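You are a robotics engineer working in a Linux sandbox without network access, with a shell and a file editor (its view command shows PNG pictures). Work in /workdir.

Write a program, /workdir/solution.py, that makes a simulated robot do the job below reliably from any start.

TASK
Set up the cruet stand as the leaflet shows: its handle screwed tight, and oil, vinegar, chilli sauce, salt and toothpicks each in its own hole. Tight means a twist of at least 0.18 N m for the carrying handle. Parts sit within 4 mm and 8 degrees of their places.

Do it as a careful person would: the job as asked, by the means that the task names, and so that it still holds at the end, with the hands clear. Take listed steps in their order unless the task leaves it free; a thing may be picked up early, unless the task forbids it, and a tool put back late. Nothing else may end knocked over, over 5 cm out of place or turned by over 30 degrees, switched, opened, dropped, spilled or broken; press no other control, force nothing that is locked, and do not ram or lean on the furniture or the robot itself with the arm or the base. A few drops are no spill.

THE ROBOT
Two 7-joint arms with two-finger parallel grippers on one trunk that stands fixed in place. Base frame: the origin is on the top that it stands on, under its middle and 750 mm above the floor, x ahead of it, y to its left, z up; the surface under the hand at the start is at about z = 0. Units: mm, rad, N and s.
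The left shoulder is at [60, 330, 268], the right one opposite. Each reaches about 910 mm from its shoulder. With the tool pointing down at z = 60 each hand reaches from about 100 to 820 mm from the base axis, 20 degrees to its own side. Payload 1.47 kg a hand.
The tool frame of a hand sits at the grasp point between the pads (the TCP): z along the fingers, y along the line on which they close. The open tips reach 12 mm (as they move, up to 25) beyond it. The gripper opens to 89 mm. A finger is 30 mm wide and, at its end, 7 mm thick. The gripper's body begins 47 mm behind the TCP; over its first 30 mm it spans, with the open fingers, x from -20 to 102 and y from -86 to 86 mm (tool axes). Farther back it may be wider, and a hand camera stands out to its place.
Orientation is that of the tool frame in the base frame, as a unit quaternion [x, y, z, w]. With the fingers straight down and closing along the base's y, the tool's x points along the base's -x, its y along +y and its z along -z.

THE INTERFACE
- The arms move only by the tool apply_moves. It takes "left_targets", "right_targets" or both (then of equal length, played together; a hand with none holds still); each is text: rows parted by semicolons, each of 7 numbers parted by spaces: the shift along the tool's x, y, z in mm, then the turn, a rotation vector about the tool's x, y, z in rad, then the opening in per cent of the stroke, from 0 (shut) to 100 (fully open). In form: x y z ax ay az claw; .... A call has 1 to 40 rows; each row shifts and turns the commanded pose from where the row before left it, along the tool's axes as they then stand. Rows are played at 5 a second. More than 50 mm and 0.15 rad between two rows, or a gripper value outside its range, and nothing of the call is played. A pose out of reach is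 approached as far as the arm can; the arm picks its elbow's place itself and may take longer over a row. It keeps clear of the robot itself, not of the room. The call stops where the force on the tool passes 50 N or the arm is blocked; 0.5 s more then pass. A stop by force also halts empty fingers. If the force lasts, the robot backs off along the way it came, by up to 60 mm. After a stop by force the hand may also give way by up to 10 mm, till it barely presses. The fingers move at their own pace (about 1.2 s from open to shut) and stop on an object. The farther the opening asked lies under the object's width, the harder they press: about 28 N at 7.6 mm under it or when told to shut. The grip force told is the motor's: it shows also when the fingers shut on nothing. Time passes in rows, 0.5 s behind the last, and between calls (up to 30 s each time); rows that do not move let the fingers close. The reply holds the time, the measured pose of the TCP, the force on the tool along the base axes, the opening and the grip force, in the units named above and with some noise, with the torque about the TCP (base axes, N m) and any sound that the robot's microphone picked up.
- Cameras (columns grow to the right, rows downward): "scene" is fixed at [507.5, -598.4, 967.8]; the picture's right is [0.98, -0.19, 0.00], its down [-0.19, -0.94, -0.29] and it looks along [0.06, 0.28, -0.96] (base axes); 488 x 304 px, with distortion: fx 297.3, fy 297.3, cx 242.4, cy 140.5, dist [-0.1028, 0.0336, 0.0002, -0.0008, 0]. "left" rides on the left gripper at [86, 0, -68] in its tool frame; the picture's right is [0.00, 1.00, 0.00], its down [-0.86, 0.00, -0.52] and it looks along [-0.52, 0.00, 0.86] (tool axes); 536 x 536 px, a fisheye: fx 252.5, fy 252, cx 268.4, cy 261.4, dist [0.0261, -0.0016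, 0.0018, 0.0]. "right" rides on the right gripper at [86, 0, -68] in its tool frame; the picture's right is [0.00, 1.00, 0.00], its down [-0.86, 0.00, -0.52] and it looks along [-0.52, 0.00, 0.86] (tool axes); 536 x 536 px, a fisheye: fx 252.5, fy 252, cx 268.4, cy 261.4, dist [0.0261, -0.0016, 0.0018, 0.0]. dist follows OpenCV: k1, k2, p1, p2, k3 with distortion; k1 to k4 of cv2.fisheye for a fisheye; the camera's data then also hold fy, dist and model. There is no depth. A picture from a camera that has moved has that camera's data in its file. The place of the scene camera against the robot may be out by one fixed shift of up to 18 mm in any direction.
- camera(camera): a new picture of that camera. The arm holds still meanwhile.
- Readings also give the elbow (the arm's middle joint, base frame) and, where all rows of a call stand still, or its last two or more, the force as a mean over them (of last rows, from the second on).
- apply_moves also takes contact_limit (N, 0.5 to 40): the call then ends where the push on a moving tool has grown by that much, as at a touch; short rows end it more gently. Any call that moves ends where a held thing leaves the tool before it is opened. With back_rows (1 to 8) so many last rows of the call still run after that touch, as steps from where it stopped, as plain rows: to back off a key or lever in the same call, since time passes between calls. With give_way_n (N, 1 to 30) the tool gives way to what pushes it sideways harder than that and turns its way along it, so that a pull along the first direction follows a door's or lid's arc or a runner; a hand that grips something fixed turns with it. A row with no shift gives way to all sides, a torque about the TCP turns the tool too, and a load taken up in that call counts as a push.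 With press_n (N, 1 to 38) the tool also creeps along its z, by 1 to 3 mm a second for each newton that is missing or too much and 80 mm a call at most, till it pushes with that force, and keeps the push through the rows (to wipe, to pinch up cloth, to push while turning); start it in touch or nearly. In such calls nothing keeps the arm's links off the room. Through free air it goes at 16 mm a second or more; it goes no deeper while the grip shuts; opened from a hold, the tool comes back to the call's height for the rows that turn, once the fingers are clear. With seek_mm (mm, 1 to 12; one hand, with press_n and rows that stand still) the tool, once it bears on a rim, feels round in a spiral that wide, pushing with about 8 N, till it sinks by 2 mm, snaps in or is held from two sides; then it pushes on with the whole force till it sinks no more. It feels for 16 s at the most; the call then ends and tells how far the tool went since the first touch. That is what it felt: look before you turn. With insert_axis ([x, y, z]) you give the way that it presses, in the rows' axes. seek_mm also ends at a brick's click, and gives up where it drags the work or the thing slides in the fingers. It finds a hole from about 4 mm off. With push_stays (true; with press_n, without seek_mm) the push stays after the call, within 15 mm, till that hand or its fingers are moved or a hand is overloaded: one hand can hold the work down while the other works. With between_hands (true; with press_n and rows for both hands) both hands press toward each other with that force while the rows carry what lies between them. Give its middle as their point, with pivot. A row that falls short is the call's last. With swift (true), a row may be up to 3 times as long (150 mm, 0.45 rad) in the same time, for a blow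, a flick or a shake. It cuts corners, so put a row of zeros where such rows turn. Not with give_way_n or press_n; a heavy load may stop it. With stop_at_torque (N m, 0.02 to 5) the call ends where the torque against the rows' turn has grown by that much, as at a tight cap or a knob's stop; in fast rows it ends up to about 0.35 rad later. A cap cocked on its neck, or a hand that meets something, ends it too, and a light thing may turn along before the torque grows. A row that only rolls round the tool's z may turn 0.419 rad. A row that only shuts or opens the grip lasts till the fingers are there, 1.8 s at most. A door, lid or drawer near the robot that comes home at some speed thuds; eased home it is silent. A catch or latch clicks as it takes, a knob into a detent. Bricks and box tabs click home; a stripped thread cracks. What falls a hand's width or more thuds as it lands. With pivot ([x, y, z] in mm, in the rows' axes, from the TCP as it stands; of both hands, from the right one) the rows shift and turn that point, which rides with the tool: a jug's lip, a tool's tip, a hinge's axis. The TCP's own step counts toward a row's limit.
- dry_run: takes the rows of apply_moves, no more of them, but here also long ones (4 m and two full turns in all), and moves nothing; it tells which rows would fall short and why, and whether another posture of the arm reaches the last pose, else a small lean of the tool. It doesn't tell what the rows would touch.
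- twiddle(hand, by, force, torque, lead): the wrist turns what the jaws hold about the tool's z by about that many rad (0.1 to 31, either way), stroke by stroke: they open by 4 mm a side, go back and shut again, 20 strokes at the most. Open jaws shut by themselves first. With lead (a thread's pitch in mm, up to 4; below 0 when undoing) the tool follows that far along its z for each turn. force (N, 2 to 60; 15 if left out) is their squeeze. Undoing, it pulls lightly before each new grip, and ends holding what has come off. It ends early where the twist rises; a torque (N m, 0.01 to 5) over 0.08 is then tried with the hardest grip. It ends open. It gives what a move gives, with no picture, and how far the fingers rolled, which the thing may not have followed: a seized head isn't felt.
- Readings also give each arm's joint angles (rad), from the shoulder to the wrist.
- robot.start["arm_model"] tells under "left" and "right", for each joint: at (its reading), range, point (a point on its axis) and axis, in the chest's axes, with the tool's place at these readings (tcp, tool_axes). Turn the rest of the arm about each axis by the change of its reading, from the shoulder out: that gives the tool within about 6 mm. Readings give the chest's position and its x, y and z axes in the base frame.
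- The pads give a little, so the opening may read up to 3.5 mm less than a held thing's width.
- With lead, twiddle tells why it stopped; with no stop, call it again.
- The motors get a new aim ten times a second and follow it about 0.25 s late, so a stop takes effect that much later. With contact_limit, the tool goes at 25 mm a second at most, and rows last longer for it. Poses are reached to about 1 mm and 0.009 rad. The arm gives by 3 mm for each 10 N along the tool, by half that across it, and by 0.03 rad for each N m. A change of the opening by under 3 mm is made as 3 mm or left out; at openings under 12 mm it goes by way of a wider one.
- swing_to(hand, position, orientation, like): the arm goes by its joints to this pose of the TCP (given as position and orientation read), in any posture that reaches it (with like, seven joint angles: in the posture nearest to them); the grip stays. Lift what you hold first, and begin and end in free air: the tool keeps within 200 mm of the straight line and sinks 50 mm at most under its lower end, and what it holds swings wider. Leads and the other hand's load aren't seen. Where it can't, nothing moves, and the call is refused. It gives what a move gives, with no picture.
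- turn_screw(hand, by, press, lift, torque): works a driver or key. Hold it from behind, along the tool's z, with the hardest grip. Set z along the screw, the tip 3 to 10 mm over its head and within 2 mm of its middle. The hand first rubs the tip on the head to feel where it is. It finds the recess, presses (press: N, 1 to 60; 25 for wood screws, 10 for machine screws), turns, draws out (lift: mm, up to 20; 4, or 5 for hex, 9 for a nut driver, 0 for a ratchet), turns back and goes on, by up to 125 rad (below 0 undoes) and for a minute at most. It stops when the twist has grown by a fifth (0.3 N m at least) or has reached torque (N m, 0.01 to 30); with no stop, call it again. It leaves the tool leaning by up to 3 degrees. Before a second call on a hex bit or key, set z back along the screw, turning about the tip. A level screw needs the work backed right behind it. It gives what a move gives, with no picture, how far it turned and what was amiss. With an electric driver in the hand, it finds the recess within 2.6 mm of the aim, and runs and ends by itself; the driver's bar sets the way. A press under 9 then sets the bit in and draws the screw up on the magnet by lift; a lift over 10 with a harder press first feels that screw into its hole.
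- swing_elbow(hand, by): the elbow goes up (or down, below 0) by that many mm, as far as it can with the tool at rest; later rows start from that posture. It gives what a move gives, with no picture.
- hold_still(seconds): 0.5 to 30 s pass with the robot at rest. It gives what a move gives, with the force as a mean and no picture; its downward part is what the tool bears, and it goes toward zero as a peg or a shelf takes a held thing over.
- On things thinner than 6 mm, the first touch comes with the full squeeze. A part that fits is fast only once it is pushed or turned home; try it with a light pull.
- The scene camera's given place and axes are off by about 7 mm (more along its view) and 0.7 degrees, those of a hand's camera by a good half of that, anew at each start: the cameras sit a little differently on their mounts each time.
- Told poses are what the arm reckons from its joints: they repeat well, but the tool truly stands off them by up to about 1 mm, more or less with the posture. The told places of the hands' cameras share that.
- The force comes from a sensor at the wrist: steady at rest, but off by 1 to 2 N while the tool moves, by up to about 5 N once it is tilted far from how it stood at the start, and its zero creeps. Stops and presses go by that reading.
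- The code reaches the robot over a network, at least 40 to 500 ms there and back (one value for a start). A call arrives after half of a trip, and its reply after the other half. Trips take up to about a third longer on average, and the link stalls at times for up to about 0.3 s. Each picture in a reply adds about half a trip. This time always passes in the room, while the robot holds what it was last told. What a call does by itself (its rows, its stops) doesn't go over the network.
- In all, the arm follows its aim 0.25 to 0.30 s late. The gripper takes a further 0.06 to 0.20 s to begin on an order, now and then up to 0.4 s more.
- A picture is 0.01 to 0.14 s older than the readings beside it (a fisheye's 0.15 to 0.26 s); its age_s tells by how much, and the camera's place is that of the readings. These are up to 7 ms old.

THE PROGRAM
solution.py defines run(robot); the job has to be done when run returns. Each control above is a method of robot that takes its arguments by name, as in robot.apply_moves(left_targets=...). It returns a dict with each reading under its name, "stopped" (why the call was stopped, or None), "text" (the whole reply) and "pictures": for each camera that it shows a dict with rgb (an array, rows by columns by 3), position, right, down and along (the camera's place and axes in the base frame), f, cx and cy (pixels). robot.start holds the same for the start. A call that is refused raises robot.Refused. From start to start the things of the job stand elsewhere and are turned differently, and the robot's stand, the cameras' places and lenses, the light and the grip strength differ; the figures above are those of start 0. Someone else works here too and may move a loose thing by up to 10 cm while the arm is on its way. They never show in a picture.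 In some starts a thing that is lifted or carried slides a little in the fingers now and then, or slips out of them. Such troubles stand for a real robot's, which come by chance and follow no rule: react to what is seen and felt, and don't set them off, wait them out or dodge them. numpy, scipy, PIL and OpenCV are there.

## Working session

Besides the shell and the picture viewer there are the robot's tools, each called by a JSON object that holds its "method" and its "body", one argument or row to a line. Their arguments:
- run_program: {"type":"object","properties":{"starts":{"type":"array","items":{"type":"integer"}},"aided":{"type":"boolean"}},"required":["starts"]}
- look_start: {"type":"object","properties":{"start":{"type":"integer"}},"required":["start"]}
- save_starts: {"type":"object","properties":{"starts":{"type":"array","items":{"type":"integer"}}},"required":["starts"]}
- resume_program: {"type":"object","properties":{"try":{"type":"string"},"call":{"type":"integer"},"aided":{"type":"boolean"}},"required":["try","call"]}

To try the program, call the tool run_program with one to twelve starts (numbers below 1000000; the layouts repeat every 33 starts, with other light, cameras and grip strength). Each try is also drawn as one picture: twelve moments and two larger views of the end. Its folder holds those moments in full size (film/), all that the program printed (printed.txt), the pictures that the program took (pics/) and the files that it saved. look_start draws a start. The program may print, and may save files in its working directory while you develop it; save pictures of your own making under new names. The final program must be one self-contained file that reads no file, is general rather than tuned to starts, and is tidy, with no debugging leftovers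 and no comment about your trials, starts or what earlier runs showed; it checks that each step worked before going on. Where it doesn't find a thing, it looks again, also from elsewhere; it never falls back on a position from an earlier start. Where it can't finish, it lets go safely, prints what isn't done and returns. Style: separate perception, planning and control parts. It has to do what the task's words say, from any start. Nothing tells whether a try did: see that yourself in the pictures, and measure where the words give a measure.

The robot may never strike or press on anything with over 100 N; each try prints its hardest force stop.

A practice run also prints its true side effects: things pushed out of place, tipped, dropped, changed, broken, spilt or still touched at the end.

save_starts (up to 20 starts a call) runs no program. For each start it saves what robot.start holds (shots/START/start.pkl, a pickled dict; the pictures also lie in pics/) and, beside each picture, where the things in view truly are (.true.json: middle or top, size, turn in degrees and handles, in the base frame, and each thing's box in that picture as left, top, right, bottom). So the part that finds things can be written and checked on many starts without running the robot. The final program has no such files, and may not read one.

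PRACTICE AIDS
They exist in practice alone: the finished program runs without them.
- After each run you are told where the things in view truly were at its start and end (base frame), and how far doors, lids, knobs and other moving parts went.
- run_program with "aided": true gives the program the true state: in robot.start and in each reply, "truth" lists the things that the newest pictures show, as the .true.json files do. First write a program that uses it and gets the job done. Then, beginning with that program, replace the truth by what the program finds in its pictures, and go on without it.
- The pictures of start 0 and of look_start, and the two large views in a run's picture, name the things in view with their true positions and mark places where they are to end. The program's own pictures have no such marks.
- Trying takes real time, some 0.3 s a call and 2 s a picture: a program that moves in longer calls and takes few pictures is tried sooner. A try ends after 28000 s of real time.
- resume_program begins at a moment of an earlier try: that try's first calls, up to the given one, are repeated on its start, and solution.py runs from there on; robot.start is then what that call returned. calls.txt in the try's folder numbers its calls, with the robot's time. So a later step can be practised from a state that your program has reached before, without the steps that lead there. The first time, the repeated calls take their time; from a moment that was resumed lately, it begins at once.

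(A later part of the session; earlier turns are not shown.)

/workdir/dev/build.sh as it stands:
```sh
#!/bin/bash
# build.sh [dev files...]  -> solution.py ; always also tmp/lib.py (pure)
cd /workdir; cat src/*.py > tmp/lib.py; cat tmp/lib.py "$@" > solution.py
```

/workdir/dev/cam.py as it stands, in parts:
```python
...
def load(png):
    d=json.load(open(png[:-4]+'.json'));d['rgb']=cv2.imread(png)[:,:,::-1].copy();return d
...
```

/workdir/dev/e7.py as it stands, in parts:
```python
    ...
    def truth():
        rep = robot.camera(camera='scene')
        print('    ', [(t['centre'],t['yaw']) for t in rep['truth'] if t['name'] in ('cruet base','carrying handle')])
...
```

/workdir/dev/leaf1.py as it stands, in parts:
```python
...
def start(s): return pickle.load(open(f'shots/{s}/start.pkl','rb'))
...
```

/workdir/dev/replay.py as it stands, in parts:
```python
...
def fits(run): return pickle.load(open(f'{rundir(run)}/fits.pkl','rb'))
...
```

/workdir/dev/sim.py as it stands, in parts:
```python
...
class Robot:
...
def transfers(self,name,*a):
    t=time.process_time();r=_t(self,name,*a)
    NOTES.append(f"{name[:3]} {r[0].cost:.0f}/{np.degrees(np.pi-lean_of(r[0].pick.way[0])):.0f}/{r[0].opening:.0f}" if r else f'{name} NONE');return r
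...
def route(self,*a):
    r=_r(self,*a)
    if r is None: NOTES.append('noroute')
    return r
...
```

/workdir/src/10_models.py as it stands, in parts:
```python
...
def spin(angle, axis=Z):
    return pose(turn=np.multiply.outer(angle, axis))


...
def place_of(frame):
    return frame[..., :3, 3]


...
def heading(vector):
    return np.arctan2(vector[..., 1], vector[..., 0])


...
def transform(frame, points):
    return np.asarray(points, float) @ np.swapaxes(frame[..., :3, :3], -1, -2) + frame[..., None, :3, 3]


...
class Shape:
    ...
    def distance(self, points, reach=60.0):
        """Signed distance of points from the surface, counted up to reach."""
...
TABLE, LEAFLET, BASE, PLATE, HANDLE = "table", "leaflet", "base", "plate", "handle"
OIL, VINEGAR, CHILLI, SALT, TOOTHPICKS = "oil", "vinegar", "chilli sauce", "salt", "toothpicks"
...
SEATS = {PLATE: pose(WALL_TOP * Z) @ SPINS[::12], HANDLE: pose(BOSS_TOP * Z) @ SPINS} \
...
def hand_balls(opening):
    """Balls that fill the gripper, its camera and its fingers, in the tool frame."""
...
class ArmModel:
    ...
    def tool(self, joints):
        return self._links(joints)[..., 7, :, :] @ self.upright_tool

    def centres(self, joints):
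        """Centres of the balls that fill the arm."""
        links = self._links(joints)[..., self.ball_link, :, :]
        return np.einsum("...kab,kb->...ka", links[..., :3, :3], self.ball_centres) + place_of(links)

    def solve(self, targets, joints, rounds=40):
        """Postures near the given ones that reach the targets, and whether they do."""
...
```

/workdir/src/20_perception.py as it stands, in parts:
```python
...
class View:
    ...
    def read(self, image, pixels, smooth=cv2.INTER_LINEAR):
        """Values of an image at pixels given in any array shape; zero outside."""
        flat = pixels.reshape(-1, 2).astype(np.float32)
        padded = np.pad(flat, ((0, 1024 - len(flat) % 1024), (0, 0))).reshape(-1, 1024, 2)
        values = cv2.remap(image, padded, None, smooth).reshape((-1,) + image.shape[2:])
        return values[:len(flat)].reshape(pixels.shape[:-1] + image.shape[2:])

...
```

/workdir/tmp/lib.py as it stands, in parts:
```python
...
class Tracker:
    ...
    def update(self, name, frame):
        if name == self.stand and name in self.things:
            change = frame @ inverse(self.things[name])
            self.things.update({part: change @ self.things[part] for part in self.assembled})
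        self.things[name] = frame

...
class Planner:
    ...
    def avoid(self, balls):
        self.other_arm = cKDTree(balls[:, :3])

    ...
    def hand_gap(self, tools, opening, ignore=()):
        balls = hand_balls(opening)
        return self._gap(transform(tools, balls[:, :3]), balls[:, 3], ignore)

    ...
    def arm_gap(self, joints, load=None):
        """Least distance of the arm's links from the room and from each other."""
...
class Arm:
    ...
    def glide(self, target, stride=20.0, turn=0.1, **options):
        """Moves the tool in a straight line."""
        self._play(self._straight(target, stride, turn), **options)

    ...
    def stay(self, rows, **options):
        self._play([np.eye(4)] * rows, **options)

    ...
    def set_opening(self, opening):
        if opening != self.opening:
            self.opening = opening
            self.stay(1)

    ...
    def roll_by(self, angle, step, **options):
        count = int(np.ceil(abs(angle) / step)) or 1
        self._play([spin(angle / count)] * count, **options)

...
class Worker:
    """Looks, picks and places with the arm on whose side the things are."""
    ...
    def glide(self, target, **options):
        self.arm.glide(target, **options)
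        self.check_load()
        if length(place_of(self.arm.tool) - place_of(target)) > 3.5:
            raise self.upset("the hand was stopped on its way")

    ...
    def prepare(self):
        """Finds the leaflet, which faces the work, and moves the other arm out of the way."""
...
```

```bash
cd /workdir; cp solution.py tmp/sol_keep.py; sed -n '/height handle/,/== let_go/p' runs/021_start128/log.txt | grep -E "Tz" | sed -e "s/{'press_n': 6, 'stop_at_torque': \([0-9.]*\)}/T\1/" | cut -c1-110 | awk '/T0|#/' | grep -E "T0|w 4" | head -80 | tail -52; sed -n '/height handle/,+3p' runs/021_start106/log.txt | tail -4| cut -c1-100
cat > solution.py <<'E'
import numpy as np
def run(robot):
    print(robot.start['right_position'],robot.start['right_ft_force'])
    r=robot.apply_moves(right_targets='0 0 0 0 0 0 0;0 0 0 0 0 0 0',press_n=8,seek_mm=3)
    print(r['text'][:900])
E
```

```text
  #192 339s apply  p [431.0, 331.8, 173.5] w 42.1/0 F [0.0, -0.1, 0.1] Tz 0.0  
  #193 341s apply  p [431.0, 331.6, 172.9] w 41.8/0 F [0.2, 0.1, 0.1] Tz 0.0  
  #196 347s apply T0.15 p [432.9, 333.0, 171.7] w 27.7/20 F [0.1, 2.8, 4.9] Tz 0.03  
  #197 349s apply  p [433.0, 333.0, 171.7] w 41.8/0 F [0.2, 0.2, 0.0] Tz 0.0  
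  #198 351s apply  p [431.5, 332.8, 168.9] w 41.8/0 F [0.0, 0.1, -0.1] Tz 0.0  
  #201 358s apply T0.15 p [432.3, 332.6, 168.2] w 28.1/20 F [0.9, 3.0, 4.4] Tz 0.03  
  #202 359s apply  p [432.3, 332.6, 168.2] w 42.5/0 F [0.1, 0.1, 0.0] Tz 0.0  
  #203 362s apply  p [431.4, 331.8, 165.7] w 42.5/0 F [0.1, 0.2, 0.3] Tz 0.0  
  #206 368s apply T0.15 p [432.3, 332.7, 164.8] w 27.7/20 F [0.6, 2.8, 7.0] Tz 0.02  
  #207 370s apply  p [432.2, 332.7, 164.8] w 41.8/0 F [0.0, 0.1, 0.1] Tz 0.01  
  #208 373s apply  p [431.8, 332.3, 162.8] w 41.8/0 F [0.0, 0.0, 0.3] Tz 0.01  
  #211 379s apply T0.15 p [431.9, 332.4, 161.8] w 27.7/20 F [1.2, 1.6, 3.6] Tz 0.02  
  #212 381s apply  p [431.9, 332.4, 161.7] w 42.5/0 F [0.1, 0.0, 0.1] Tz 0.0  
  #213 384s apply  p [431.2, 332.1, 159.3] w 42.5/0 F [0.1, -0.1, 0.0] Tz 0.0  
  #216 390s apply T0.15 p [432.2, 332.5, 158.3] w 27.7/20 F [-0.1, 2.7, 6.3] Tz 0.02  
  #217 392s apply  p [432.1, 332.6, 158.3] w 42.1/0 F [0.1, 0.0, 0.0] Tz 0.0  
  #218 395s apply  p [431.4, 331.7, 156.0] w 42.1/0 F [0.2, 0.0, -0.1] Tz 0.0  
  #221 401s apply T0.15 p [432.0, 332.5, 154.8] w 27.7/20 F [-0.3, 3.1, 6.6] Tz 0.02  
  #222 403s apply  p [432.0, 332.6, 154.8] w 42.1/0 F [0.3, 0.0, 0.2] Tz 0.0  
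  #223 406s apply  p [431.7, 332.5, 152.3] w 42.1/0 F [0.3, 0.1, 0.0] Tz 0.0  
  #226 410s apply T0.15 p [431.4, 331.8, 151.4] w 27.4/20 F [-0.8, 0.1, 0.5] Tz -0.06 STOP stopped in row 7 (l
  #227 412s apply T0.45 p [432.8, 332.9, 150.4] w 27.7/20 F [-1.1, 0.3, 5.4] Tz 0.13  
  #228 414s apply T0.45 p [433.1, 332.3, 149.1] w 27.4/20 F [0.5, -0.1, 4.6] Tz 0.12  
  #229 416s apply  p [433.1, 332.3, 149.0] w 42.1/0 F [0.2, 0.0, 0.0] Tz 0.0  
  #230 418s apply  p [431.9, 332.0, 145.9] w 42.1/0 F [0.2, 0.1, 0.1] Tz 0.0  
  #233 422s apply T0.15 p [431.5, 331.9, 145.0] w 27.4/20 F [-0.5, 0.0, 0.0] Tz -0.05 STOP stopped in row 2 (l
  #234 424s apply T0.45 p [433.3, 332.0, 144.4] w 27.4/20 F [-1.8, -0.3, 5.3] Tz 0.19  
  #235 426s apply T0.45 p [433.2, 332.1, 143.3] w 27.4/20 F [-2.1, 0.1, 5.6] Tz 0.18  
  #236 428s apply  p [433.2, 332.1, 143.3] w 42.1/0 F [0.1, 0.1, 0.1] Tz 0.0  
  #237 429s apply  p [432.3, 332.1, 139.4] w 42.1/0 F [0.2, 0.0, 0.2] Tz 0.0  
  #240 432s apply T0.15 p [433.1, 332.5, 138.5] w 27.4/20 F [0.5, -0.3, 0.1] Tz -0.01 STOP stopped in row 2 (l
  #241 434s apply T0.45 p [434.4, 332.7, 137.9] w 27.4/20 F [0.5, -0.3, 3.4] Tz 0.17  
  #242 436s apply T0.45 p [433.9, 333.0, 135.8] w 27.7/19 F [-2.4, -0.7, 4.6] Tz 0.19  
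  #243 438s apply  p [433.9, 333.1, 135.9] w 42.1/0 F [0.2, 0.1, 0.3] Tz 0.0  
  #244 439s apply  p [433.3, 333.0, 133.5] w 42.1/0 F [0.0, 0.0, 0.1] Tz 0.0  
  #247 443s apply T0.15 p [433.4, 332.0, 125.8] w 24.5/17 F [0.1, -0.4, 0.0] Tz -0.14 STOP stopped in row 3 (l
  #248 447s apply T0.45 p [434.9, 332.9, 125.0] w 24.5/17 F [-1.0, 0.0, 7.3] Tz 0.36  
  #249 450s apply T0.45 p [434.3, 331.9, 124.8] w 24.5/17 F [2.0, 0.3, 5.2] Tz 0.38  
 height handle 5.6
  #155 294s apply  p [450.9, -298.6, 173.8] w 41.6/0 F [0.0, 0.1, 0.4] Tz 0.0  
  #156 296s apply  p [450.8, -299.0, 173.7] w 41.6/0 F [-0.7, 0.2, 0.6] Tz 0.01  
  #157 298s apply  p [451.0, -298.6, 173.8] w 27.7/26 F [0.1, 0.3, 0.5] Tz -0.01  
```

{"method": "resume_program", "body": {
  "try": "021_start102",
  "call": 131
}}

```text
start 102: the program ran to its end; ended at 308 s after 1 calls; force stops 0; side effects: cr plate is still touched; picture: runs/022_start102/film.png
truly, at the start (base frame, mm): cruet base middle [295.0, -285.0, 37.0], turned 63.0 degrees; cruet plate middle [216.0, -543.0, 10.0], turned 153.0 degrees; olive oil cruet middle [485.0, -439.0, 63.0], turned 51.0 degrees; vinegar cruet middle [510.0, -249.0, 63.0], turned -95.0 degrees; chilli sauce cruet middle [469.0, -166.0, 48.0], turned 140.0 degrees; salt shaker middle [584.0, -321.0, 35.0], turned 142.0 degrees; toothpick holder middle [334.0, -458.0, 38.0], turned -120.0 degrees; carrying handle middle [425.0, -471.0, 14.0], turned -46.0 degrees; leaflet middle [201.0, -44.0, 133.0], turned 44.0 degrees
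truly, at the end (base frame, mm): cruet base middle [298.0, -287.0, 37.0], turned 63.0 degrees; cruet plate middle [298.0, -287.0, 52.0], turned 63.0 degrees; olive oil cruet middle [485.0, -439.0, 63.0], turned 51.0 degrees; vinegar cruet middle [510.0, -249.0, 63.0], turned -95.0 degrees; chilli sauce cruet middle [469.0, -166.0, 48.0], turned 140.0 degrees; salt shaker middle [584.0, -321.0, 35.0], turned 142.0 degrees; toothpick holder middle [334.0, -458.0, 38.0], turned -120.0 degrees; carrying handle middle [425.0, -471.0, 14.0], turned -46.0 degrees; leaflet middle [201.0, -44.0, 133.0], turned 44.0 degrees
[295.8, -285.9, 98.3] [0.2, -0.1, -0.5]
clock: 307.5
left_position: [400.3, 259.9, 430.0]
left_orientation: [-0.381, 0.925, 0.0, -0.001]
left_ft_force: [0.0, -0.6, 0.6]
left_mean force: [0.17, -0.46, 0.5]
left_torque: [0.08, 0.0, 0.0]
left_width: 88.8
left_grip_force: 0.1
left_joint angles: [0.339, -0.38, -0.099, 1.831, -0.037, 1.689, -2.117]
left_elbow: [5.0, 355.0, 559.2]
right_position: [297.3, -287.7, 75.0]
right_orientation: [-0.676, 0.737, 0.001, -0.001]
right_ft_force: [1.3, 3.1, 5.1]
right_mean force: [-0.59, -0.18, 6.7]
right_torque: [-0.06, 0.24, 0.07]
right_width: 22.1
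right_grip_force: 28.2
right_joint angles: [2.421, 0.92, -2.046, 2.946, 0.981, 1.021, 1.14]
right_elbow: [-73.1, -151.0, 465.1]
right joints allow a turn about the tool's z of: [1.92, -4.538]
the right tool went since the first touch: [1.5, -1.8, -1.4]
chest position: [0.2, -0.0, 267.9]
chest axes: [[1.0, 0.0, 0.0], [0.0, 1.0, 0.0], [0.0, 0.0, 1.0]]
```

```bash
cd /workdir; cat > solution.py <<'E'
import numpy as np
def run(robot):
    def show(t,r): print(t,r['right_joint angles'],r['right_elbow'],r['right_position'])
    show('start',robot.start)
    def roll(a,step,claw=47):
        n=int(np.ceil(abs(a)/step));r=robot.apply_moves(right_targets=';'.join([f'0 0 0 0 0 {a/n} {claw}']*n));show(f'roll {a:.1f} {step}',r);return r
    r=robot.apply_moves(right_targets='0 0 0 0 0 0 47')
    r=robot.apply_moves(right_targets='0 0 -30 0 0 0 47');show('up',r)
    q=r['right_joint angles'][6]
    print(robot.start.get('arm_model',{}).get('right',{}).get('range'))
    roll(-1,.4);roll(1,.25);roll(-1,.4);roll(1,.25)
    roll(-3.2,.4);roll(4,.25);roll(-4,.4);roll(4,.25)
    r=robot.apply_moves(right_targets=';'.join(['0 0 0 0 0 0 47']*10));show('still',r)
    roll(-1,.1);roll(-2,.1);roll(2,.1);roll(-2,.1)
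E
```

```text
(no output)
```

{"method": "resume_program", "body": {
  "try": "021_start106",
  "call": 154
}}

```text
start 106: the program ran to its end; ended at 333 s after 15 calls; force stops 0; side effects: none; picture: runs/023_start106/film.png
truly, at the start (base frame, mm): cruet base middle [450.0, -296.0, 37.0], turned 69.0 degrees; cruet plate middle [401.0, -591.0, 10.0], turned -128.0 degrees; olive oil cruet middle [564.0, -110.0, 63.0], turned -36.0 degrees; vinegar cruet middle [725.0, -313.0, 63.0], turned -162.0 degrees; chilli sauce cruet middle [673.0, -176.0, 48.0], turned 87.0 degrees; salt shaker middle [602.0, -369.0, 35.0], turned 162.0 degrees; toothpick holder middle [585.0, -440.0, 38.0], turned 138.0 degrees; carrying handle middle [616.0, -233.0, 14.0], turned 131.0 degrees; leaflet middle [289.0, -87.0, 133.0], turned 41.0 degrees
truly, at the end (base frame, mm): cruet base middle [450.0, -297.0, 37.0], turned 69.0 degrees; cruet plate middle [450.0, -297.0, 52.0], turned -111.0 degrees; olive oil cruet middle [564.0, -110.0, 63.0], turned -36.0 degrees; vinegar cruet middle [725.0, -313.0, 63.0], turned -162.0 degrees; chilli sauce cruet middle [673.0, -176.0, 48.0], turned 87.0 degrees; salt shaker middle [602.0, -369.0, 35.0], turned 162.0 degrees; toothpick holder middle [585.0, -440.0, 38.0], turned 138.0 degrees; carrying handle middle [450.0, -297.0, 122.0], turned -142.0 degrees; leaflet middle [289.0, -87.0, 133.0], turned 41.0 degrees
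start [-1.265, -0.609, 1.223, 2.36, 0.644, 1.121, 1.255] [61.0, -168.9, 519.1] [450.6, -298.1, 174.1]
up [-1.222, -0.632, 1.134, 2.318, 0.618, 1.197, 1.26] [52.1, -167.9, 518.1] [451.1, -299.1, 204.3]
[[-3.05433, 3.05433], [-2.02458, 2.05949], [-3.05433, 3.05433], [-0.05236, 3.15905], [-3.05433, 3.05433], [-1.65806, 3.10669], [-3.05433, 3.05433]]
roll -1.0 0.4 [-1.038, -0.454, 1.016, 2.332, 0.433, 1.108, 0.403] [46.1, -218.0, 544.2] [450.9, -299.0, 203.9]
roll 1.0 0.25 [-1.229, -0.634, 1.138, 2.316, 0.621, 1.204, 1.255] [53.1, -167.1, 517.1] [450.6, -299.3, 204.2]
roll -1.0 0.4 [-1.038, -0.457, 1.016, 2.335, 0.438, 1.107, 0.4] [44.8, -217.2, 543.0] [450.6, -298.7, 203.6]
roll 1.0 0.25 [-1.222, -0.627, 1.134, 2.318, 0.614, 1.199, 1.262] [51.8, -168.9, 517.9] [450.5, -299.3, 204.1]
roll -3.2 0.4 [-0.644, -0.295, 0.677, 2.347, 0.218, 1.042, -1.62] [43.0, -276.1, 560.0] [450.8, -299.0, 204.0]
roll 4.0 0.25 [-1.349, -0.792, 1.189, 2.293, 0.756, 1.312, 1.941] [65.0, -129.1, 488.0] [450.8, -299.3, 203.7]
roll -4.0 0.4 [-0.614, -0.29, 0.649, 2.349, 0.209, 1.04, -1.614] [43.2, -278.9, 560.8] [450.4, -299.0, 203.9]
roll 4.0 0.25 [-1.339, -0.791, 1.185, 2.299, 0.754, 1.304, 1.95] [63.0, -130.0, 487.9] [450.7, -298.6, 203.5]
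still [-1.337, -0.789, 1.185, 2.299, 0.754, 1.304, 1.944] [62.9, -130.1, 488.9] [450.6, -298.7, 203.6]
roll -1.0 0.1 [-1.173, -0.565, 1.108, 2.321, 0.557, 1.166, 1.1] [49.9, -184.8, 527.7] [450.8, -299.5, 203.8]
roll -2.0 0.1 [-0.785, -0.337, 0.806, 2.346, 0.281, 1.054, -0.672] [42.9, -259.0, 556.9] [450.4, -298.6, 204.0]
roll 2.0 0.1 [-1.171, -0.567, 1.107, 2.323, 0.559, 1.162, 1.105] [50.0, -185.1, 527.9] [450.6, -299.1, 203.6]
roll -2.0 0.1 [-0.791, -0.335, 0.808, 2.346, 0.283, 1.056, -0.674] [42.9, -259.0, 557.1] [450.7, -299.2, 203.6]
```

```bash
cd /workdir; cp tmp/sol_keep.py solution.py; cat dev/dbg1.py | head -30; cat > dev/dbg3.py <<'E'
import sys;sys.path[:0]=['/workdir/dev','/workdir/tmp']
from sim import *
np.set_printoptions(precision=2)
r=Robot(7);W[0]=r;w=Worker(r);w.prepare()
F=pickle.load(open('/workdir/runs/021_start106/fits.pkl','rb'));w.things.update(F[-1]['things']);w.room.uncertain=False
w.arms['left'].joints=np.array([0.339, -0.38, -0.099, 1.831, -0.037, 1.689, -2.117]) if 0 else w.arms['left'].joints
m=w.arm.model;P=w.planner;print(m.limits[0])
q=np.array([-1.222, -0.632, 1.134, 2.318, 0.618, 1.197, 1.26]);t=m.tool(q)
for sgn,n in((-1,32),(1,12)):
  qq=q
  for k in range(1,n+1):
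    qq=m.solve((t@spin(sgn*.1*k))[None],qq)[0][0]
    if k%4==0 or k==10: print(sgn*k/10,qq,P.arm_gap(qq).round(1),P.hand_gap(m.tool(qq),42,(HANDLE,)).round(1))
c=m.centres(qq);print(np.c_[m.ball_link,w.room.distance(c)-m.ball_radii,P.other_arm.query(c)[0]-55-m.ball_radii].round(0).T)
E
OMP_NUM_THREADS=1 python dev/dbg3.py
```

```text
import sys;sys.path[:0]=['/workdir/dev']
from sim import *
def setup(n):
    W[0]=r=Robot(n);w=Worker(r);w.prepare();w.survey();return w
if __name__=='__main__':
  for n in (21,25):
    w=setup(n);P=w.planner;m=P.model;f=w.things[PLATE];print(n,w.arm.side,w.arm.joints)
    targets=f@SPINS@grasp(PLATE,False,0.);ways=downward(targets,70)
    print(P.hand_gap(ways,54,(PLATE,TABLE)).min(axis=1));print(P.hand_gap(ways,54).min(axis=1))
    picks=P.picks(PLATE,targets,54,w.arm.joints);print([(p.index,round(p.cost,1),p.joints) for p in picks[:5]])
    g=m.guesses(ways[:4,0]).reshape(-1,7);idx=np.repeat(np.arange(4),6)
    q,ok=m.solve(ways[idx,0],g);q=wrapped(q);load=Load(PLATE,inverse(targets[0])@f)
    for i in range(12): print(idx[i],ok[i],q[i],round(m.slack(q[i]),2),P.arm_gap(q[i]).round(),P.arm_gap(q[i],load).round())
[-3.05 -0.51]
-0.4 [-1.15 -0.55  1.09  2.33  0.54  1.15  0.92] 29.1 48.0
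-0.8 [-1.07 -0.49  1.04  2.33  0.47  1.12  0.58] 27.9 48.0
-1.0 [-1.03 -0.46  1.01  2.34  0.44  1.1   0.41] 25.9 48.0
-1.2 [-0.99 -0.43  0.98  2.34  0.41  1.09  0.23] 23.3 48.0
-1.6 [-0.91 -0.39  0.91  2.34  0.35  1.07 -0.12] 18.2 48.0
-2.0 [-0.83 -0.36  0.85  2.35  0.31  1.06 -0.49] 13.7 48.0
-2.4 [-0.76 -0.33  0.78  2.35  0.27  1.05 -0.86] 9.7 48.0
-2.8 [-0.69 -0.31  0.72  2.35  0.24  1.04 -1.23] 6.3 48.0
-3.2 [-0.63 -0.3   0.66  2.35  0.22  1.04 -1.61] 3.5 48.0
0.4 [-1.29 -0.72  1.16  2.31  0.69  1.25  1.6 ] 27.0 48.0
0.8 [-1.34 -0.8   1.18  2.3   0.77  1.31  1.94] 22.4 48.0
1.0 [-1.37 -0.85  1.19  2.29  0.8   1.34  2.11] 20.1 48.0
1.2 [-1.39 -0.89  1.19  2.29  0.83  1.37  2.29] 17.9 48.0
[[  0.   0.   0.   0.   0.   0.   0.   0.   0.   2.   2.   2.   2.   2.   2.   2.   2.   3.   3.   3.   3.   3.   3.   4.   4.   4.   4.   4.   4.   4.   4.   4.   4.   5.   5.   5.   5.   5.   6.
    6.   6.   6.   6.   6.   6.]
 [-50. -17.  17.  38.  38.  38.  38.  38.  38.  36.  36.  31.  23.  25.  33.  38.  38.  42.  42.  42.  28.  36.  40.  42.  42.  42.  42.  42.  41.  41.  41.  41.  41.  54.  54.  54.  50.  50.  40.
   40.  40.  40.  46.  46.  46.]
 [540. 527. 516. 506. 497. 491. 486. 483. 482. 475. 452. 430. 408. 388. 381. 383. 386. 363. 345. 327. 279. 294. 311. 345. 327. 310. 294. 280. 254. 257. 262. 270. 279. 327. 359. 391. 401. 419. 350.
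  369. 385. 401. 410. 413. 417.]]
```

```bash
cd /workdir; cat > dev/dbg3.py <<'E'
import sys;sys.path[:0]=['/workdir/dev','/workdir/tmp']
from sim import *
from scipy.optimize import least_squares
np.set_printoptions(precision=2)
r=Robot(7);W[0]=r;w=Worker(r);w.prepare()
F=pickle.load(open('/workdir/runs/021_start106/fits.pkl','rb'));w.things.update(F[-1]['things']);w.room.uncertain=False
print(place_of(w.things[LEAFLET]),np.degrees(heading(w.things[LEAFLET][:3,0])),place_of(r.truth[LEAFLET]))
v=pickle.load(open(sorted(glob.glob('/workdir/runs/021_start106/view*'))[-1],'rb'));B=v['balls'];h=len(B)//2
m=w.arm.model;P=w.planner;k=len(m.ball_radii);P.avoid(B[:h])
hb=hand_balls(38.9)[:,:3]
q=least_squares(lambda q:(np.vstack([m.centres(q),transform(m.tool(q),hb)])-B[h:,:3]).ravel(),[-1,-.4,1,2.3,.4,1.1,0]).x
print(q,P.arm_gap(q),P.hand_gap(m.tool(q),39),m.limits[0])
c=m.centres(q);print(np.c_[m.ball_link,w.room.distance(c)-m.ball_radii,P.other_arm.query(c)[0]-55-m.ball_radii].round(0).T)
T=P.transfers(OIL,w.things[PLATE]@SEATS[OIL],q)
for t in T[:3]:
    g=t.pick.joints;print(g);Q=np.linspace(q,g,12);print(P.arm_gap(Q),P.hand_gap(m.tool(Q),39));print(P.route(q,g,39))
E
OMP_NUM_THREADS=1 python dev/dbg3.py; grep -n "route\|survey" runs/021_start106/log.txt | head -60 | awk '{printf "%s %s %s; ",$2,$3,$4}'
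```

```text
[ 351.56 -159.38    2.  ] 41.24999999999976 [ 352.31 -159.83    2.  ]
[-0.07 -0.25  0.14  2.33  0.04  1.06 -0.17] 1.2857117504717905 28.633747144977356 [-3.05 -0.51]
[[  0.   0.   0.   0.   0.   0.   0.   0.   0.   2.   2.   2.   2.   2.   2.   2.   2.   3.   3.   3.   3.   3.   3.   4.   4.   4.   4.   4.   4.   4.   4.   4.   4.   5.   5.   5.   5.   5.   6.
    6.   6.   6.   6.   6.   6.]
 [-50. -17.  17.  38.  38.  38.  38.  38.  38.   6.  17.  36.  36.  36.  38.  38.  38.  42.  42.  42.  40.  40.  40.  42.  42.  42.  42.  42.  41.  41.  41.  41.  41.  54.  54.  54.  50.  50.  40.
   40.  40.  40.  46.  46.  46.]
 [539. 526. 515. 505. 496. 490. 485. 482. 481. 402. 402. 403. 406. 409. 450. 470. 490. 498. 501. 505. 476. 494. 513. 550. 533. 517. 501. 487. 454. 441. 429. 419. 410. 436. 455. 476. 469. 470. 388.
  393. 397. 398. 406. 408. 412.]]
[-1.72 -0.7   1.83  1.73  0.71  1.28 -0.09]
[ 1.29 -2.65 -3.25 -0.5   5.09 12.8  21.23 28.19 31.   31.   31.   31.  ] [28.63 48.   48.   48.   48.   48.   48.   48.   48.   48.   48.   48.  ]
None
[-1.72 -0.7   1.83  1.73  0.71  1.28 -0.35]
[ 1.29 -2.65 -3.25 -0.5   5.09 12.8  21.23 28.19 31.   31.   31.   31.  ] [28.63 48.   48.   48.   48.   48.   48.   48.   48.   48.   48.   48.  ]
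None
[-1.72 -0.7   1.83  1.73  0.71  1.28  0.17]
[ 1.29 -2.65 -3.25 -0.5   5.09 12.8  21.23 28.19 31.   31.   31.   31.  ] [28.63 48.   48.   48.   48.   48.   48.   48.   48.   48.   48.   48.  ]
None
route 0.0s 1; == survey ; route 0.1s 3; route 0.0s 1; route 0.0s 1; route 0.0s 1; route 0.0s 1; route 0.0s 1; route 0.0s 1; route 0.1s 2; route 0.0s 1; == survey ; route 0.0s 1; route 0.0s 1; route 0.0s 1; route 0.0s 1; route 0.0s 1; route 0.0s 1; route 0.0s 1; route 0.0s 1; route 0.0s 1; route 0.0s 1; route 0.0s 1; route 0.0s 1; route 0.0s 1; route 0.1s 2; route 0.0s 1; route 0.0s 1; route 4.1s None; route 5.3s None; route 2.3s None; == survey ; route 7.7s None; route 5.8s None; route 3.8s None; route 5.3s None; route 6.6s None; route 6.0s None; route 2.9s None; route 5.0s None; == survey ; route 8.4s None; route 6.5s None; route 3.9s None; route 4.6s None; route 7.2s None; route 5.8s None; route 3.1s None; route 5.7s None; == survey ; route 8.0s None; route 6.1s None; route 3.8s None; route 5.8s None; route 7.6s None; route 5.6s None; route 2.9s None; route 5.1s None; == survey ; route 7.4s None; 
```

```bash
cd /workdir; sed -n '/isn.t seen in its/,$p' runs/021_start128/log.txt | sed -n '/take_hold handle/,/bears/p' | grep -v fit | sed -e "s/{'press_n': 6, 'stop_at_torque': \([0-9.]*\)}/T\1/" | cut -c1-110 | tail -22;  grep -B8 "isn.t seen in its" runs/021_start128/log.txt | cut -c1-150; cat > dev/e8.py <<'E'

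def run(robot):
    np.set_printoptions(precision=2,suppress=True)
    a=Arm(robot,'left');a.opening=0;home=a.tool.copy();print(place_of(home),a.joints)
    def yaw():
        r=robot.camera(camera='left');return {t['name'][-6:]:(t['yaw'],t['centre'][2]) for t in r['truth'] if t['name'] in('cruet plate','carrying handle')}
    def grip(z):
        a.set_opening(45);a.roll_by(-2.2-a.roll,.4)
        t=a.tool.copy();t[:3,3]=(*place_of(home)[:2],z);t[:3,:3]=spin(heading(t[:3,0]))[:3,:3]@np.diag([1,-1,-1])
        a.glide(t,contact_limit=5);idle=a.torque[2];a.set_opening(0);a.stay(2,press_n=6);return idle
    for k in range(9):
        grip(169);q=a.joints;a.roll_by(4,.25,press_n=6,stop_at_torque=.15);print(k,q,a.joints,place_of(a.tool)[2],a.torque[2])
        if a.stopped: break
    for z in (174,168,161,154,147,140,168):
        idle=grip(z);T=[];w=a.width
        for _ in range(5):
            a.roll_by(.2,.05,press_n=6);T.append(a.torque[2]-idle)
        print(z,w,np.array(T),place_of(a.tool)[2],yaw())
    a.set_opening(45)
E
dev/build.sh dev/e8.py
```

```text
  #302 533s apply T0.15 p [435.3, 332.0, 161.0] w 27.7/20 F [-1.2, -1.8, 0.3] Tz -0.07 STOP stopped in row 2 (
  #303 535s apply T0.45 p [436.4, 332.1, 159.6] w 27.7/20 F [-0.2, -3.4, 5.6] Tz 0.19  
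  #304 537s apply T0.45 p [436.0, 332.4, 157.9] w 27.7/20 F [1.3, -2.4, 3.4] Tz 0.14  
  #305 539s apply  p [436.0, 332.4, 157.8] w 42.5/0 F [-0.1, -0.1, 0.1] Tz 0.0  
  #306 540s apply  p [435.2, 332.8, 155.6] w 42.5/0 F [0.0, -0.2, 0.2] Tz 0.0  
  #307 542s apply  p [435.1, 333.2, 155.6] w 27.7/20 F [0.1, 1.7, 0.7] Tz -0.03  
  #308 542s apply {'press_n': 6} p [435.2, 333.2, 155.6] w 27.7/20 F [-3.5, 2.3, 9.0] Tz -0.02  
  #309 543s apply T0.15 p [435.3, 332.3, 154.3] w 27.7/20 F [0.0, -1.3, 0.2] Tz -0.01 STOP stopped in row 2 (l
  #310 546s apply T0.45 p [436.1, 333.3, 153.2] w 27.7/20 F [-0.4, -1.9, 5.7] Tz 0.11  
  #311 548s apply T0.45 p [435.7, 333.2, 151.9] w 27.7/20 F [-2.3, -2.0, 4.2] Tz 0.14  
  #312 550s apply  p [435.7, 333.2, 151.9] w 42.1/0 F [-0.2, -0.2, 0.2] Tz 0.0  
  #313 551s apply  p [435.6, 333.8, 150.1] w 42.1/0 F [0.0, 0.1, 0.2] Tz -0.01  
  #314 553s apply  p [435.3, 334.1, 150.4] w 27.7/20 F [0.2, 2.4, 1.2] Tz -0.02  
  #315 554s apply {'press_n': 6} p [435.4, 334.1, 150.4] w 27.7/20 F [-2.6, 2.1, 7.0] Tz -0.04  
  #316 555s apply T0.15 p [436.0, 333.5, 148.9] w 27.4/20 F [-1.1, -1.6, 0.1] Tz -0.06 STOP stopped in row 2 (
  #317 558s apply T0.45 p [436.3, 333.4, 148.0] w 27.4/20 F [-0.1, -2.4, 4.3] Tz 0.19  
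  #318 560s apply T0.45 p [436.3, 333.3, 146.2] w 27.4/20 F [-2.2, -3.5, 7.1] Tz 0.2  
 == let_go
  #319 561s apply  p [436.2, 333.3, 146.2] w 38.9/0 F [-0.1, 0.0, 0.2] Tz 0.0  
  #320 565s apply {'contact_limit': 8} p [435.8, 333.6, 214.0] w 38.9/0 F [-0.1, -0.1, 0.0] Tz 0.0  
 == verify handle
The handle bears a twist of 0.21 N m.
  #254 459s swing  p [446.1, 334.3, 233.2] w 38.9/0 F [0.0, -0.1, 0.2] Tz 0.0 dq 0.04 q [ 0.5 -0.3 -0.5  2.3 -0.2  1.1  0.8]  
  #255 461s swing  p [457.0, 345.8, 238.9] w 38.9/0 F [0.1, -0.2, 0.1] Tz 0.0 dq 0.06 q [ 1.  -0.4 -0.9  2.2 -0.3  1.2  0.7]  
 route 0.0s 1
  #258 465s swing  p [437.2, 303.9, 238.8] w 38.9/0 F [-0.1, 0.0, 0.1] Tz 0.0 dq 0.01 q [ 1.  -0.5 -0.8  2.3 -0.4  1.2 -0.9]  
 route 0.0s 1
  #261 469s swing  p [400.4, 332.2, 238.4] w 38.9/0 F [0.0, -0.2, 0.3] Tz 0.0 dq 0.01 q [ 1.2 -0.9 -0.9  2.4 -0.7  1.4 -2.5]  
 fit103 plate: [429.3 333.9  40.6] yaw -56.4 lean 0.3 moved [-0.4  1.2 -0.3] sup 0.18/875 err [-5.6  0.9 -1.4] truetilt 0
 fit104 plate: [426.5 332.5  40.2] yaw -80.5 lean 0.5 moved [ 0.6 -0.1 -0.1] sup 0.27/875 err [-8.5 -0.5 -1.8] truetilt 0
Setback: the handle isn't seen in its place.
```

{"method": "resume_program", "body": {
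  "try": "021_start128",
  "call": 191,
  "aided": true
}}

```text
start 128: the program ran to its end; ended at 516 s after 120 calls; force stops 0; side effects: none; picture: runs/024_start128/film.png
truly, at the start (base frame, mm): cruet base middle [431.0, 332.0, 37.0], turned -56.0 degrees; cruet plate middle [686.0, 299.0, 10.0], turned 44.0 degrees; olive oil cruet middle [451.0, 515.0, 63.0], turned 76.0 degrees; vinegar cruet middle [383.0, 672.0, 63.0], turned -2.0 degrees; chilli sauce cruet middle [274.0, 513.0, 48.0], turned -85.0 degrees; salt shaker middle [128.0, 440.0, 35.0], turned -66.0 degrees; toothpick holder middle [357.0, 518.0, 38.0], turned -58.0 degrees; carrying handle middle [587.0, 445.0, 14.0], turned 60.0 degrees; leaflet middle [333.0, 146.0, 133.0], turned 135.0 degrees
truly, at the end (base frame, mm): cruet base middle [431.0, 332.0, 37.0], turned -58.0 degrees; cruet plate middle [432.0, 333.0, 52.0], turned -58.0 degrees; olive oil cruet middle [451.0, 515.0, 63.0], turned 76.0 degrees; vinegar cruet middle [383.0, 672.0, 63.0], turned -2.0 degrees; chilli sauce cruet middle [274.0, 513.0, 48.0], turned -85.0 degrees; salt shaker middle [128.0, 440.0, 35.0], turned -66.0 degrees; toothpick holder middle [357.0, 518.0, 38.0], turned -58.0 degrees; carrying handle middle [431.0, 332.0, 117.0], turned -91.0 degrees; leaflet middle [333.0, 146.0, 133.0], turned 135.0 degrees
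[431.  331.7 173.7] [ 1.22 -0.62 -1.12  2.44 -0.63  1.11 -0.5 ]
0 [ 0.7  -0.33 -0.68  2.48 -0.25  0.93  1.89] [ 1.27 -0.68 -1.17  2.44 -0.69  1.13 -1.75] 167.5 0.02
1 [ 0.55 -0.29 -0.53  2.48 -0.19  0.92  1.79] [ 1.1  -0.51 -1.04  2.46 -0.52  1.02 -1.94] 168.2 0.03
2 [ 0.4  -0.28 -0.39  2.48 -0.13  0.92  1.88] [ 0.92 -0.4  -0.88  2.47 -0.38  0.96 -1.91] 168.6 0.02
3 [ 0.28 -0.26 -0.27  2.49 -0.1   0.91  1.98] [ 0.75 -0.34 -0.73  2.48 -0.29  0.93 -1.87] 167.7 0.02
4 [ 0.17 -0.26 -0.17  2.48 -0.06  0.91  2.01] [ 0.62 -0.3  -0.6   2.48 -0.21  0.93 -1.86] 167.5 0.01
5 [ 0.09 -0.25 -0.1   2.48 -0.03  0.92  2.05] [ 0.54 -0.29 -0.52  2.48 -0.18  0.93 -1.82] 168.2 0.02
6 [-0.01 -0.25  0.01  2.48  0.    0.92  2.06] [ 0.12 -0.25 -0.12  2.48 -0.04  0.91  0.75] 168.6 -0.06
174 27.7 [0.11 0.24 0.15 0.17 0.15] 170.9 {' plate': (-56.0, 52.0), 'handle': (-84.0, 117.0)}
168 27.7 [0.17 0.19 0.12 0.2  0.18] 163.9 {' plate': (-57.0, 52.0), 'handle': (-85.0, 117.0)}
161 27.7 [0.17 0.18 0.14 0.2  0.14] 157.6 {' plate': (-57.0, 52.0), 'handle': (-87.0, 117.0)}
154 27.7 [0.2  0.14 0.14 0.19 0.13] 150.0 {' plate': (-58.0, 52.0), 'handle': (-88.0, 117.0)}
147 27.7 [0.2  0.13 0.18 0.18 0.14] 143.1 {' plate': (-58.0, 52.0), 'handle': (-89.0, 117.0)}
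140 27.4 [0.17 0.11 0.19 0.17 0.12] 135.4 {' plate': (-58.0, 52.0), 'handle': (-90.0, 117.0)}
168 28.1 [0.21 0.13 0.19 0.16 0.15] 163.3 {' plate': (-58.0, 52.0), 'handle': (-91.0, 117.0)}
```

```bash
cd /workdir; sed -n '224,236p' runs/024_start128/calls.txt; wc -l runs/024_start128/calls.txt;  cat > dev/e8.py <<'E'

def run(robot):
    np.set_printoptions(precision=2,suppress=True)
    a=Arm(robot,'left');a.opening=0;home=a.tool.copy();print(place_of(home),a.joints)
    def yaw():
        r=robot.camera(camera='left');y={t['name'][-6:]:t['yaw'] for t in r['truth'] if t['name'] in('cruet plate','carrying handle')};return y['handle']-y[' plate'],y[' plate']
    def grip(z,p=6):
        a.set_opening(45);a.roll_by(-2.2-a.roll,.4)
        t=a.tool.copy();t[:3,3]=(431,331.8,z);t[:3,:3]=spin(heading(t[:3,0]))[:3,:3]@np.diag([1,-1,-1])
        a.glide(t,contact_limit=5);idle=a.torque[2];a.set_opening(0)
        if p: a.stay(2,press_n=p)
        return idle
    idle=grip(168);a.roll_by(.5,.25,press_n=6);print(yaw())
    for k in range(22):
        a.roll_by(.06,.03,press_n=6);print(f'{np.degrees(a.roll):.0f}',round(a.torque[2]-idle,2),yaw(),end='; ')
    print()
    for p,step,ang in ((6,.05,1),(3,.05,1),(6,.2,2),(6,.4,3),(3,.4,3),(0,.05,1),(0,.4,3)):
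        grip(165,p);a.roll_by(ang,step,**(dict(press_n=p) if p else {}));T=a.torque[2];a.set_opening(45);print(p,step,T,yaw())
E
dev/build.sh dev/e8.py
```

```text
224 402.0 s apply_moves
225 403.2 s apply_moves
226 404.3 s apply_moves
227 408.2 s apply_moves
228 409.9 s apply_moves
229 412.7 s apply_moves
230 413.6 s apply_moves
231 415.0 s apply_moves
232 416.1 s apply_moves
233 418.1 s apply_moves
234 419.3 s apply_moves
235 420.7 s apply_moves
236 421.6 s apply_moves
311 runs/024_start128/calls.txt
```

{"method": "resume_program", "body": {
  "try": "024_start128",
  "call": 227,
  "aided": true
}}

```text
start 128: the program ran to its end; ended at 514 s after 99 calls; force stops 0; side effects: none; picture: runs/025_start128/film.png
truly, at the start (base frame, mm): cruet base middle [431.0, 332.0, 37.0], turned -56.0 degrees; cruet plate middle [686.0, 299.0, 10.0], turned 44.0 degrees; olive oil cruet middle [451.0, 515.0, 63.0], turned 76.0 degrees; vinegar cruet middle [383.0, 672.0, 63.0], turned -2.0 degrees; chilli sauce cruet middle [274.0, 513.0, 48.0], turned -85.0 degrees; salt shaker middle [128.0, 440.0, 35.0], turned -66.0 degrees; toothpick holder middle [357.0, 518.0, 38.0], turned -58.0 degrees; carrying handle middle [587.0, 445.0, 14.0], turned 60.0 degrees; leaflet middle [333.0, 146.0, 133.0], turned 135.0 degrees
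truly, at the end (base frame, mm): cruet base middle [434.0, 330.0, 37.0], turned -166.0 degrees; cruet plate middle [435.0, 329.0, 52.0], turned -166.0 degrees; olive oil cruet middle [451.0, 515.0, 63.0], turned 76.0 degrees; vinegar cruet middle [383.0, 672.0, 63.0], turned -2.0 degrees; chilli sauce cruet middle [274.0, 513.0, 48.0], turned -85.0 degrees; salt shaker middle [128.0, 440.0, 35.0], turned -66.0 degrees; toothpick holder middle [357.0, 518.0, 38.0], turned -58.0 degrees; carrying handle middle [434.0, 330.0, 117.0], turned 164.0 degrees; leaflet middle [324.0, 139.0, 133.0], turned 136.0 degrees
[431.1 331.1 168.3] [ 0.54 -0.29 -0.52  2.48 -0.18  0.93 -1.82]
(23.0, -56.0)
-87 0.02 (20.0, -56.0); -83 0.03 (17.0, -56.0); -80 0.02 (13.0, -56.0); -77 0.03 (10.0, -56.0); -73 0.03 (6.0, -56.0); -70 0.03 (3.0, -56.0); -67 0.03 (-1.0, -56.0); -63 0.02 (-4.0, -56.0); -60 0.03 (-7.0, -56.0); -56 0.06 (-11.0, -56.0); -53 0.07 (-14.0, -56.0); -50 0.11 (-17.0, -56.0); -46 0.11 (-19.0, -56.0); -43 0.13 (-21.0, -56.0); -40 0.14 (-23.0, -56.0); -37 0.17 (-25.0, -56.0); -33 0.19 (-26.0, -56.0); -30 0.15 (-26.0, -56.0); -27 0.15 (-27.0, -56.0); -23 0.15 (-27.0, -56.0); -20 0.12 (-27.0, -56.0); -17 0.17 (-27.0, -56.0); 
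6 0.05 0.19 (-28.0, -56.0)
3 0.05 0.16 (-28.0, -58.0)
6 0.2 0.11 (-29.0, -59.0)
6 0.4 0.2 (-29.0, -60.0)
3 0.4 0.08 (-29.0, -71.0)
0 0.05 0.19 (-30.0, -87.0)
0 0.4 0.18 (330.0, -166.0)
```

```bash
cd /workdir; cat > dev/supstat.py <<'E'
import re,glob,sys,numpy as np,collections
T=collections.defaultdict(list);Fa=collections.defaultdict(list);G=[]
for p in sum([glob.glob(f'runs/{a}*/log.txt') for a in sys.argv[1:]],[]):
    s=open(p).read();G.append(max(map(int,re.findall(r' w [\d.]+/(\d+)',s))))
    for m in re.finditer(r' fit\d+ ([a-z ]+): .* sup ([\d.]+)/(\d+) err \[(.*)\]',s):
        if int(m[3])>(600 if m[1] in('plate','base') else 250):
            e=np.linalg.norm(np.array(m[4].split(),float));(T if e<4 else Fa)[m[1]].append(float(m[2]))
for n in T: print(n,'true',len(T[n]),np.sort(T[n])[:8],np.median(T[n]),'false',len(Fa[n]),np.sort(Fa[n])[::-1][:8])
print(sorted(G))
E
python dev/supstat.py 021; python dev/supstat.py 014 019 020 | tail -1
```

```text
oil true 69 [0.65 0.72 0.72 0.75 0.76 0.77 0.8  0.8 ] 0.85 false 0 []
vinegar true 71 [0.68 0.71 0.74 0.75 0.75 0.76 0.77 0.77] 0.87 false 0 []
toothpicks true 63 [0.76 0.77 0.77 0.78 0.78 0.78 0.78 0.79] 0.83 false 0 []
salt true 66 [0.63 0.7  0.77 0.77 0.77 0.78 0.79 0.8 ] 0.83 false 13 [0.52 0.48 0.44 0.37 0.37 0.37 0.35 0.33]
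chilli sauce true 64 [0.71 0.72 0.72 0.72 0.73 0.73 0.73 0.74] 0.79 false 1 [0.37]
base true 36 [0.7  0.71 0.72 0.73 0.73 0.73 0.74 0.74] 0.76 false 0 []
plate true 71 [0.78 0.79 0.8  0.8  0.81 0.82 0.82 0.82] 0.89 false 4 [0.29 0.27 0.21 0.18]
handle true 49 [0.66 0.68 0.68 0.68 0.68 0.68 0.69 0.69] 0.73 false 27 [0.6  0.49 0.49 0.47 0.47 0.47 0.47 0.46]
[21, 27, 28, 28, 28, 29, 29, 29, 29, 29, 29]Traceback (most recent call last):
  File "/workdir/dev/supstat.py", line 4, in <module>
    s=open(p).read();G.append(max(map(int,re.findall(r' w [\d.]+/(\d+)',s))))
                              ~~~^^^^^^^^^^^^^^^^^^^^^^^^^^^^^^^^^^^^^^^^^^^
ValueError: max() iterable argument is empty
```

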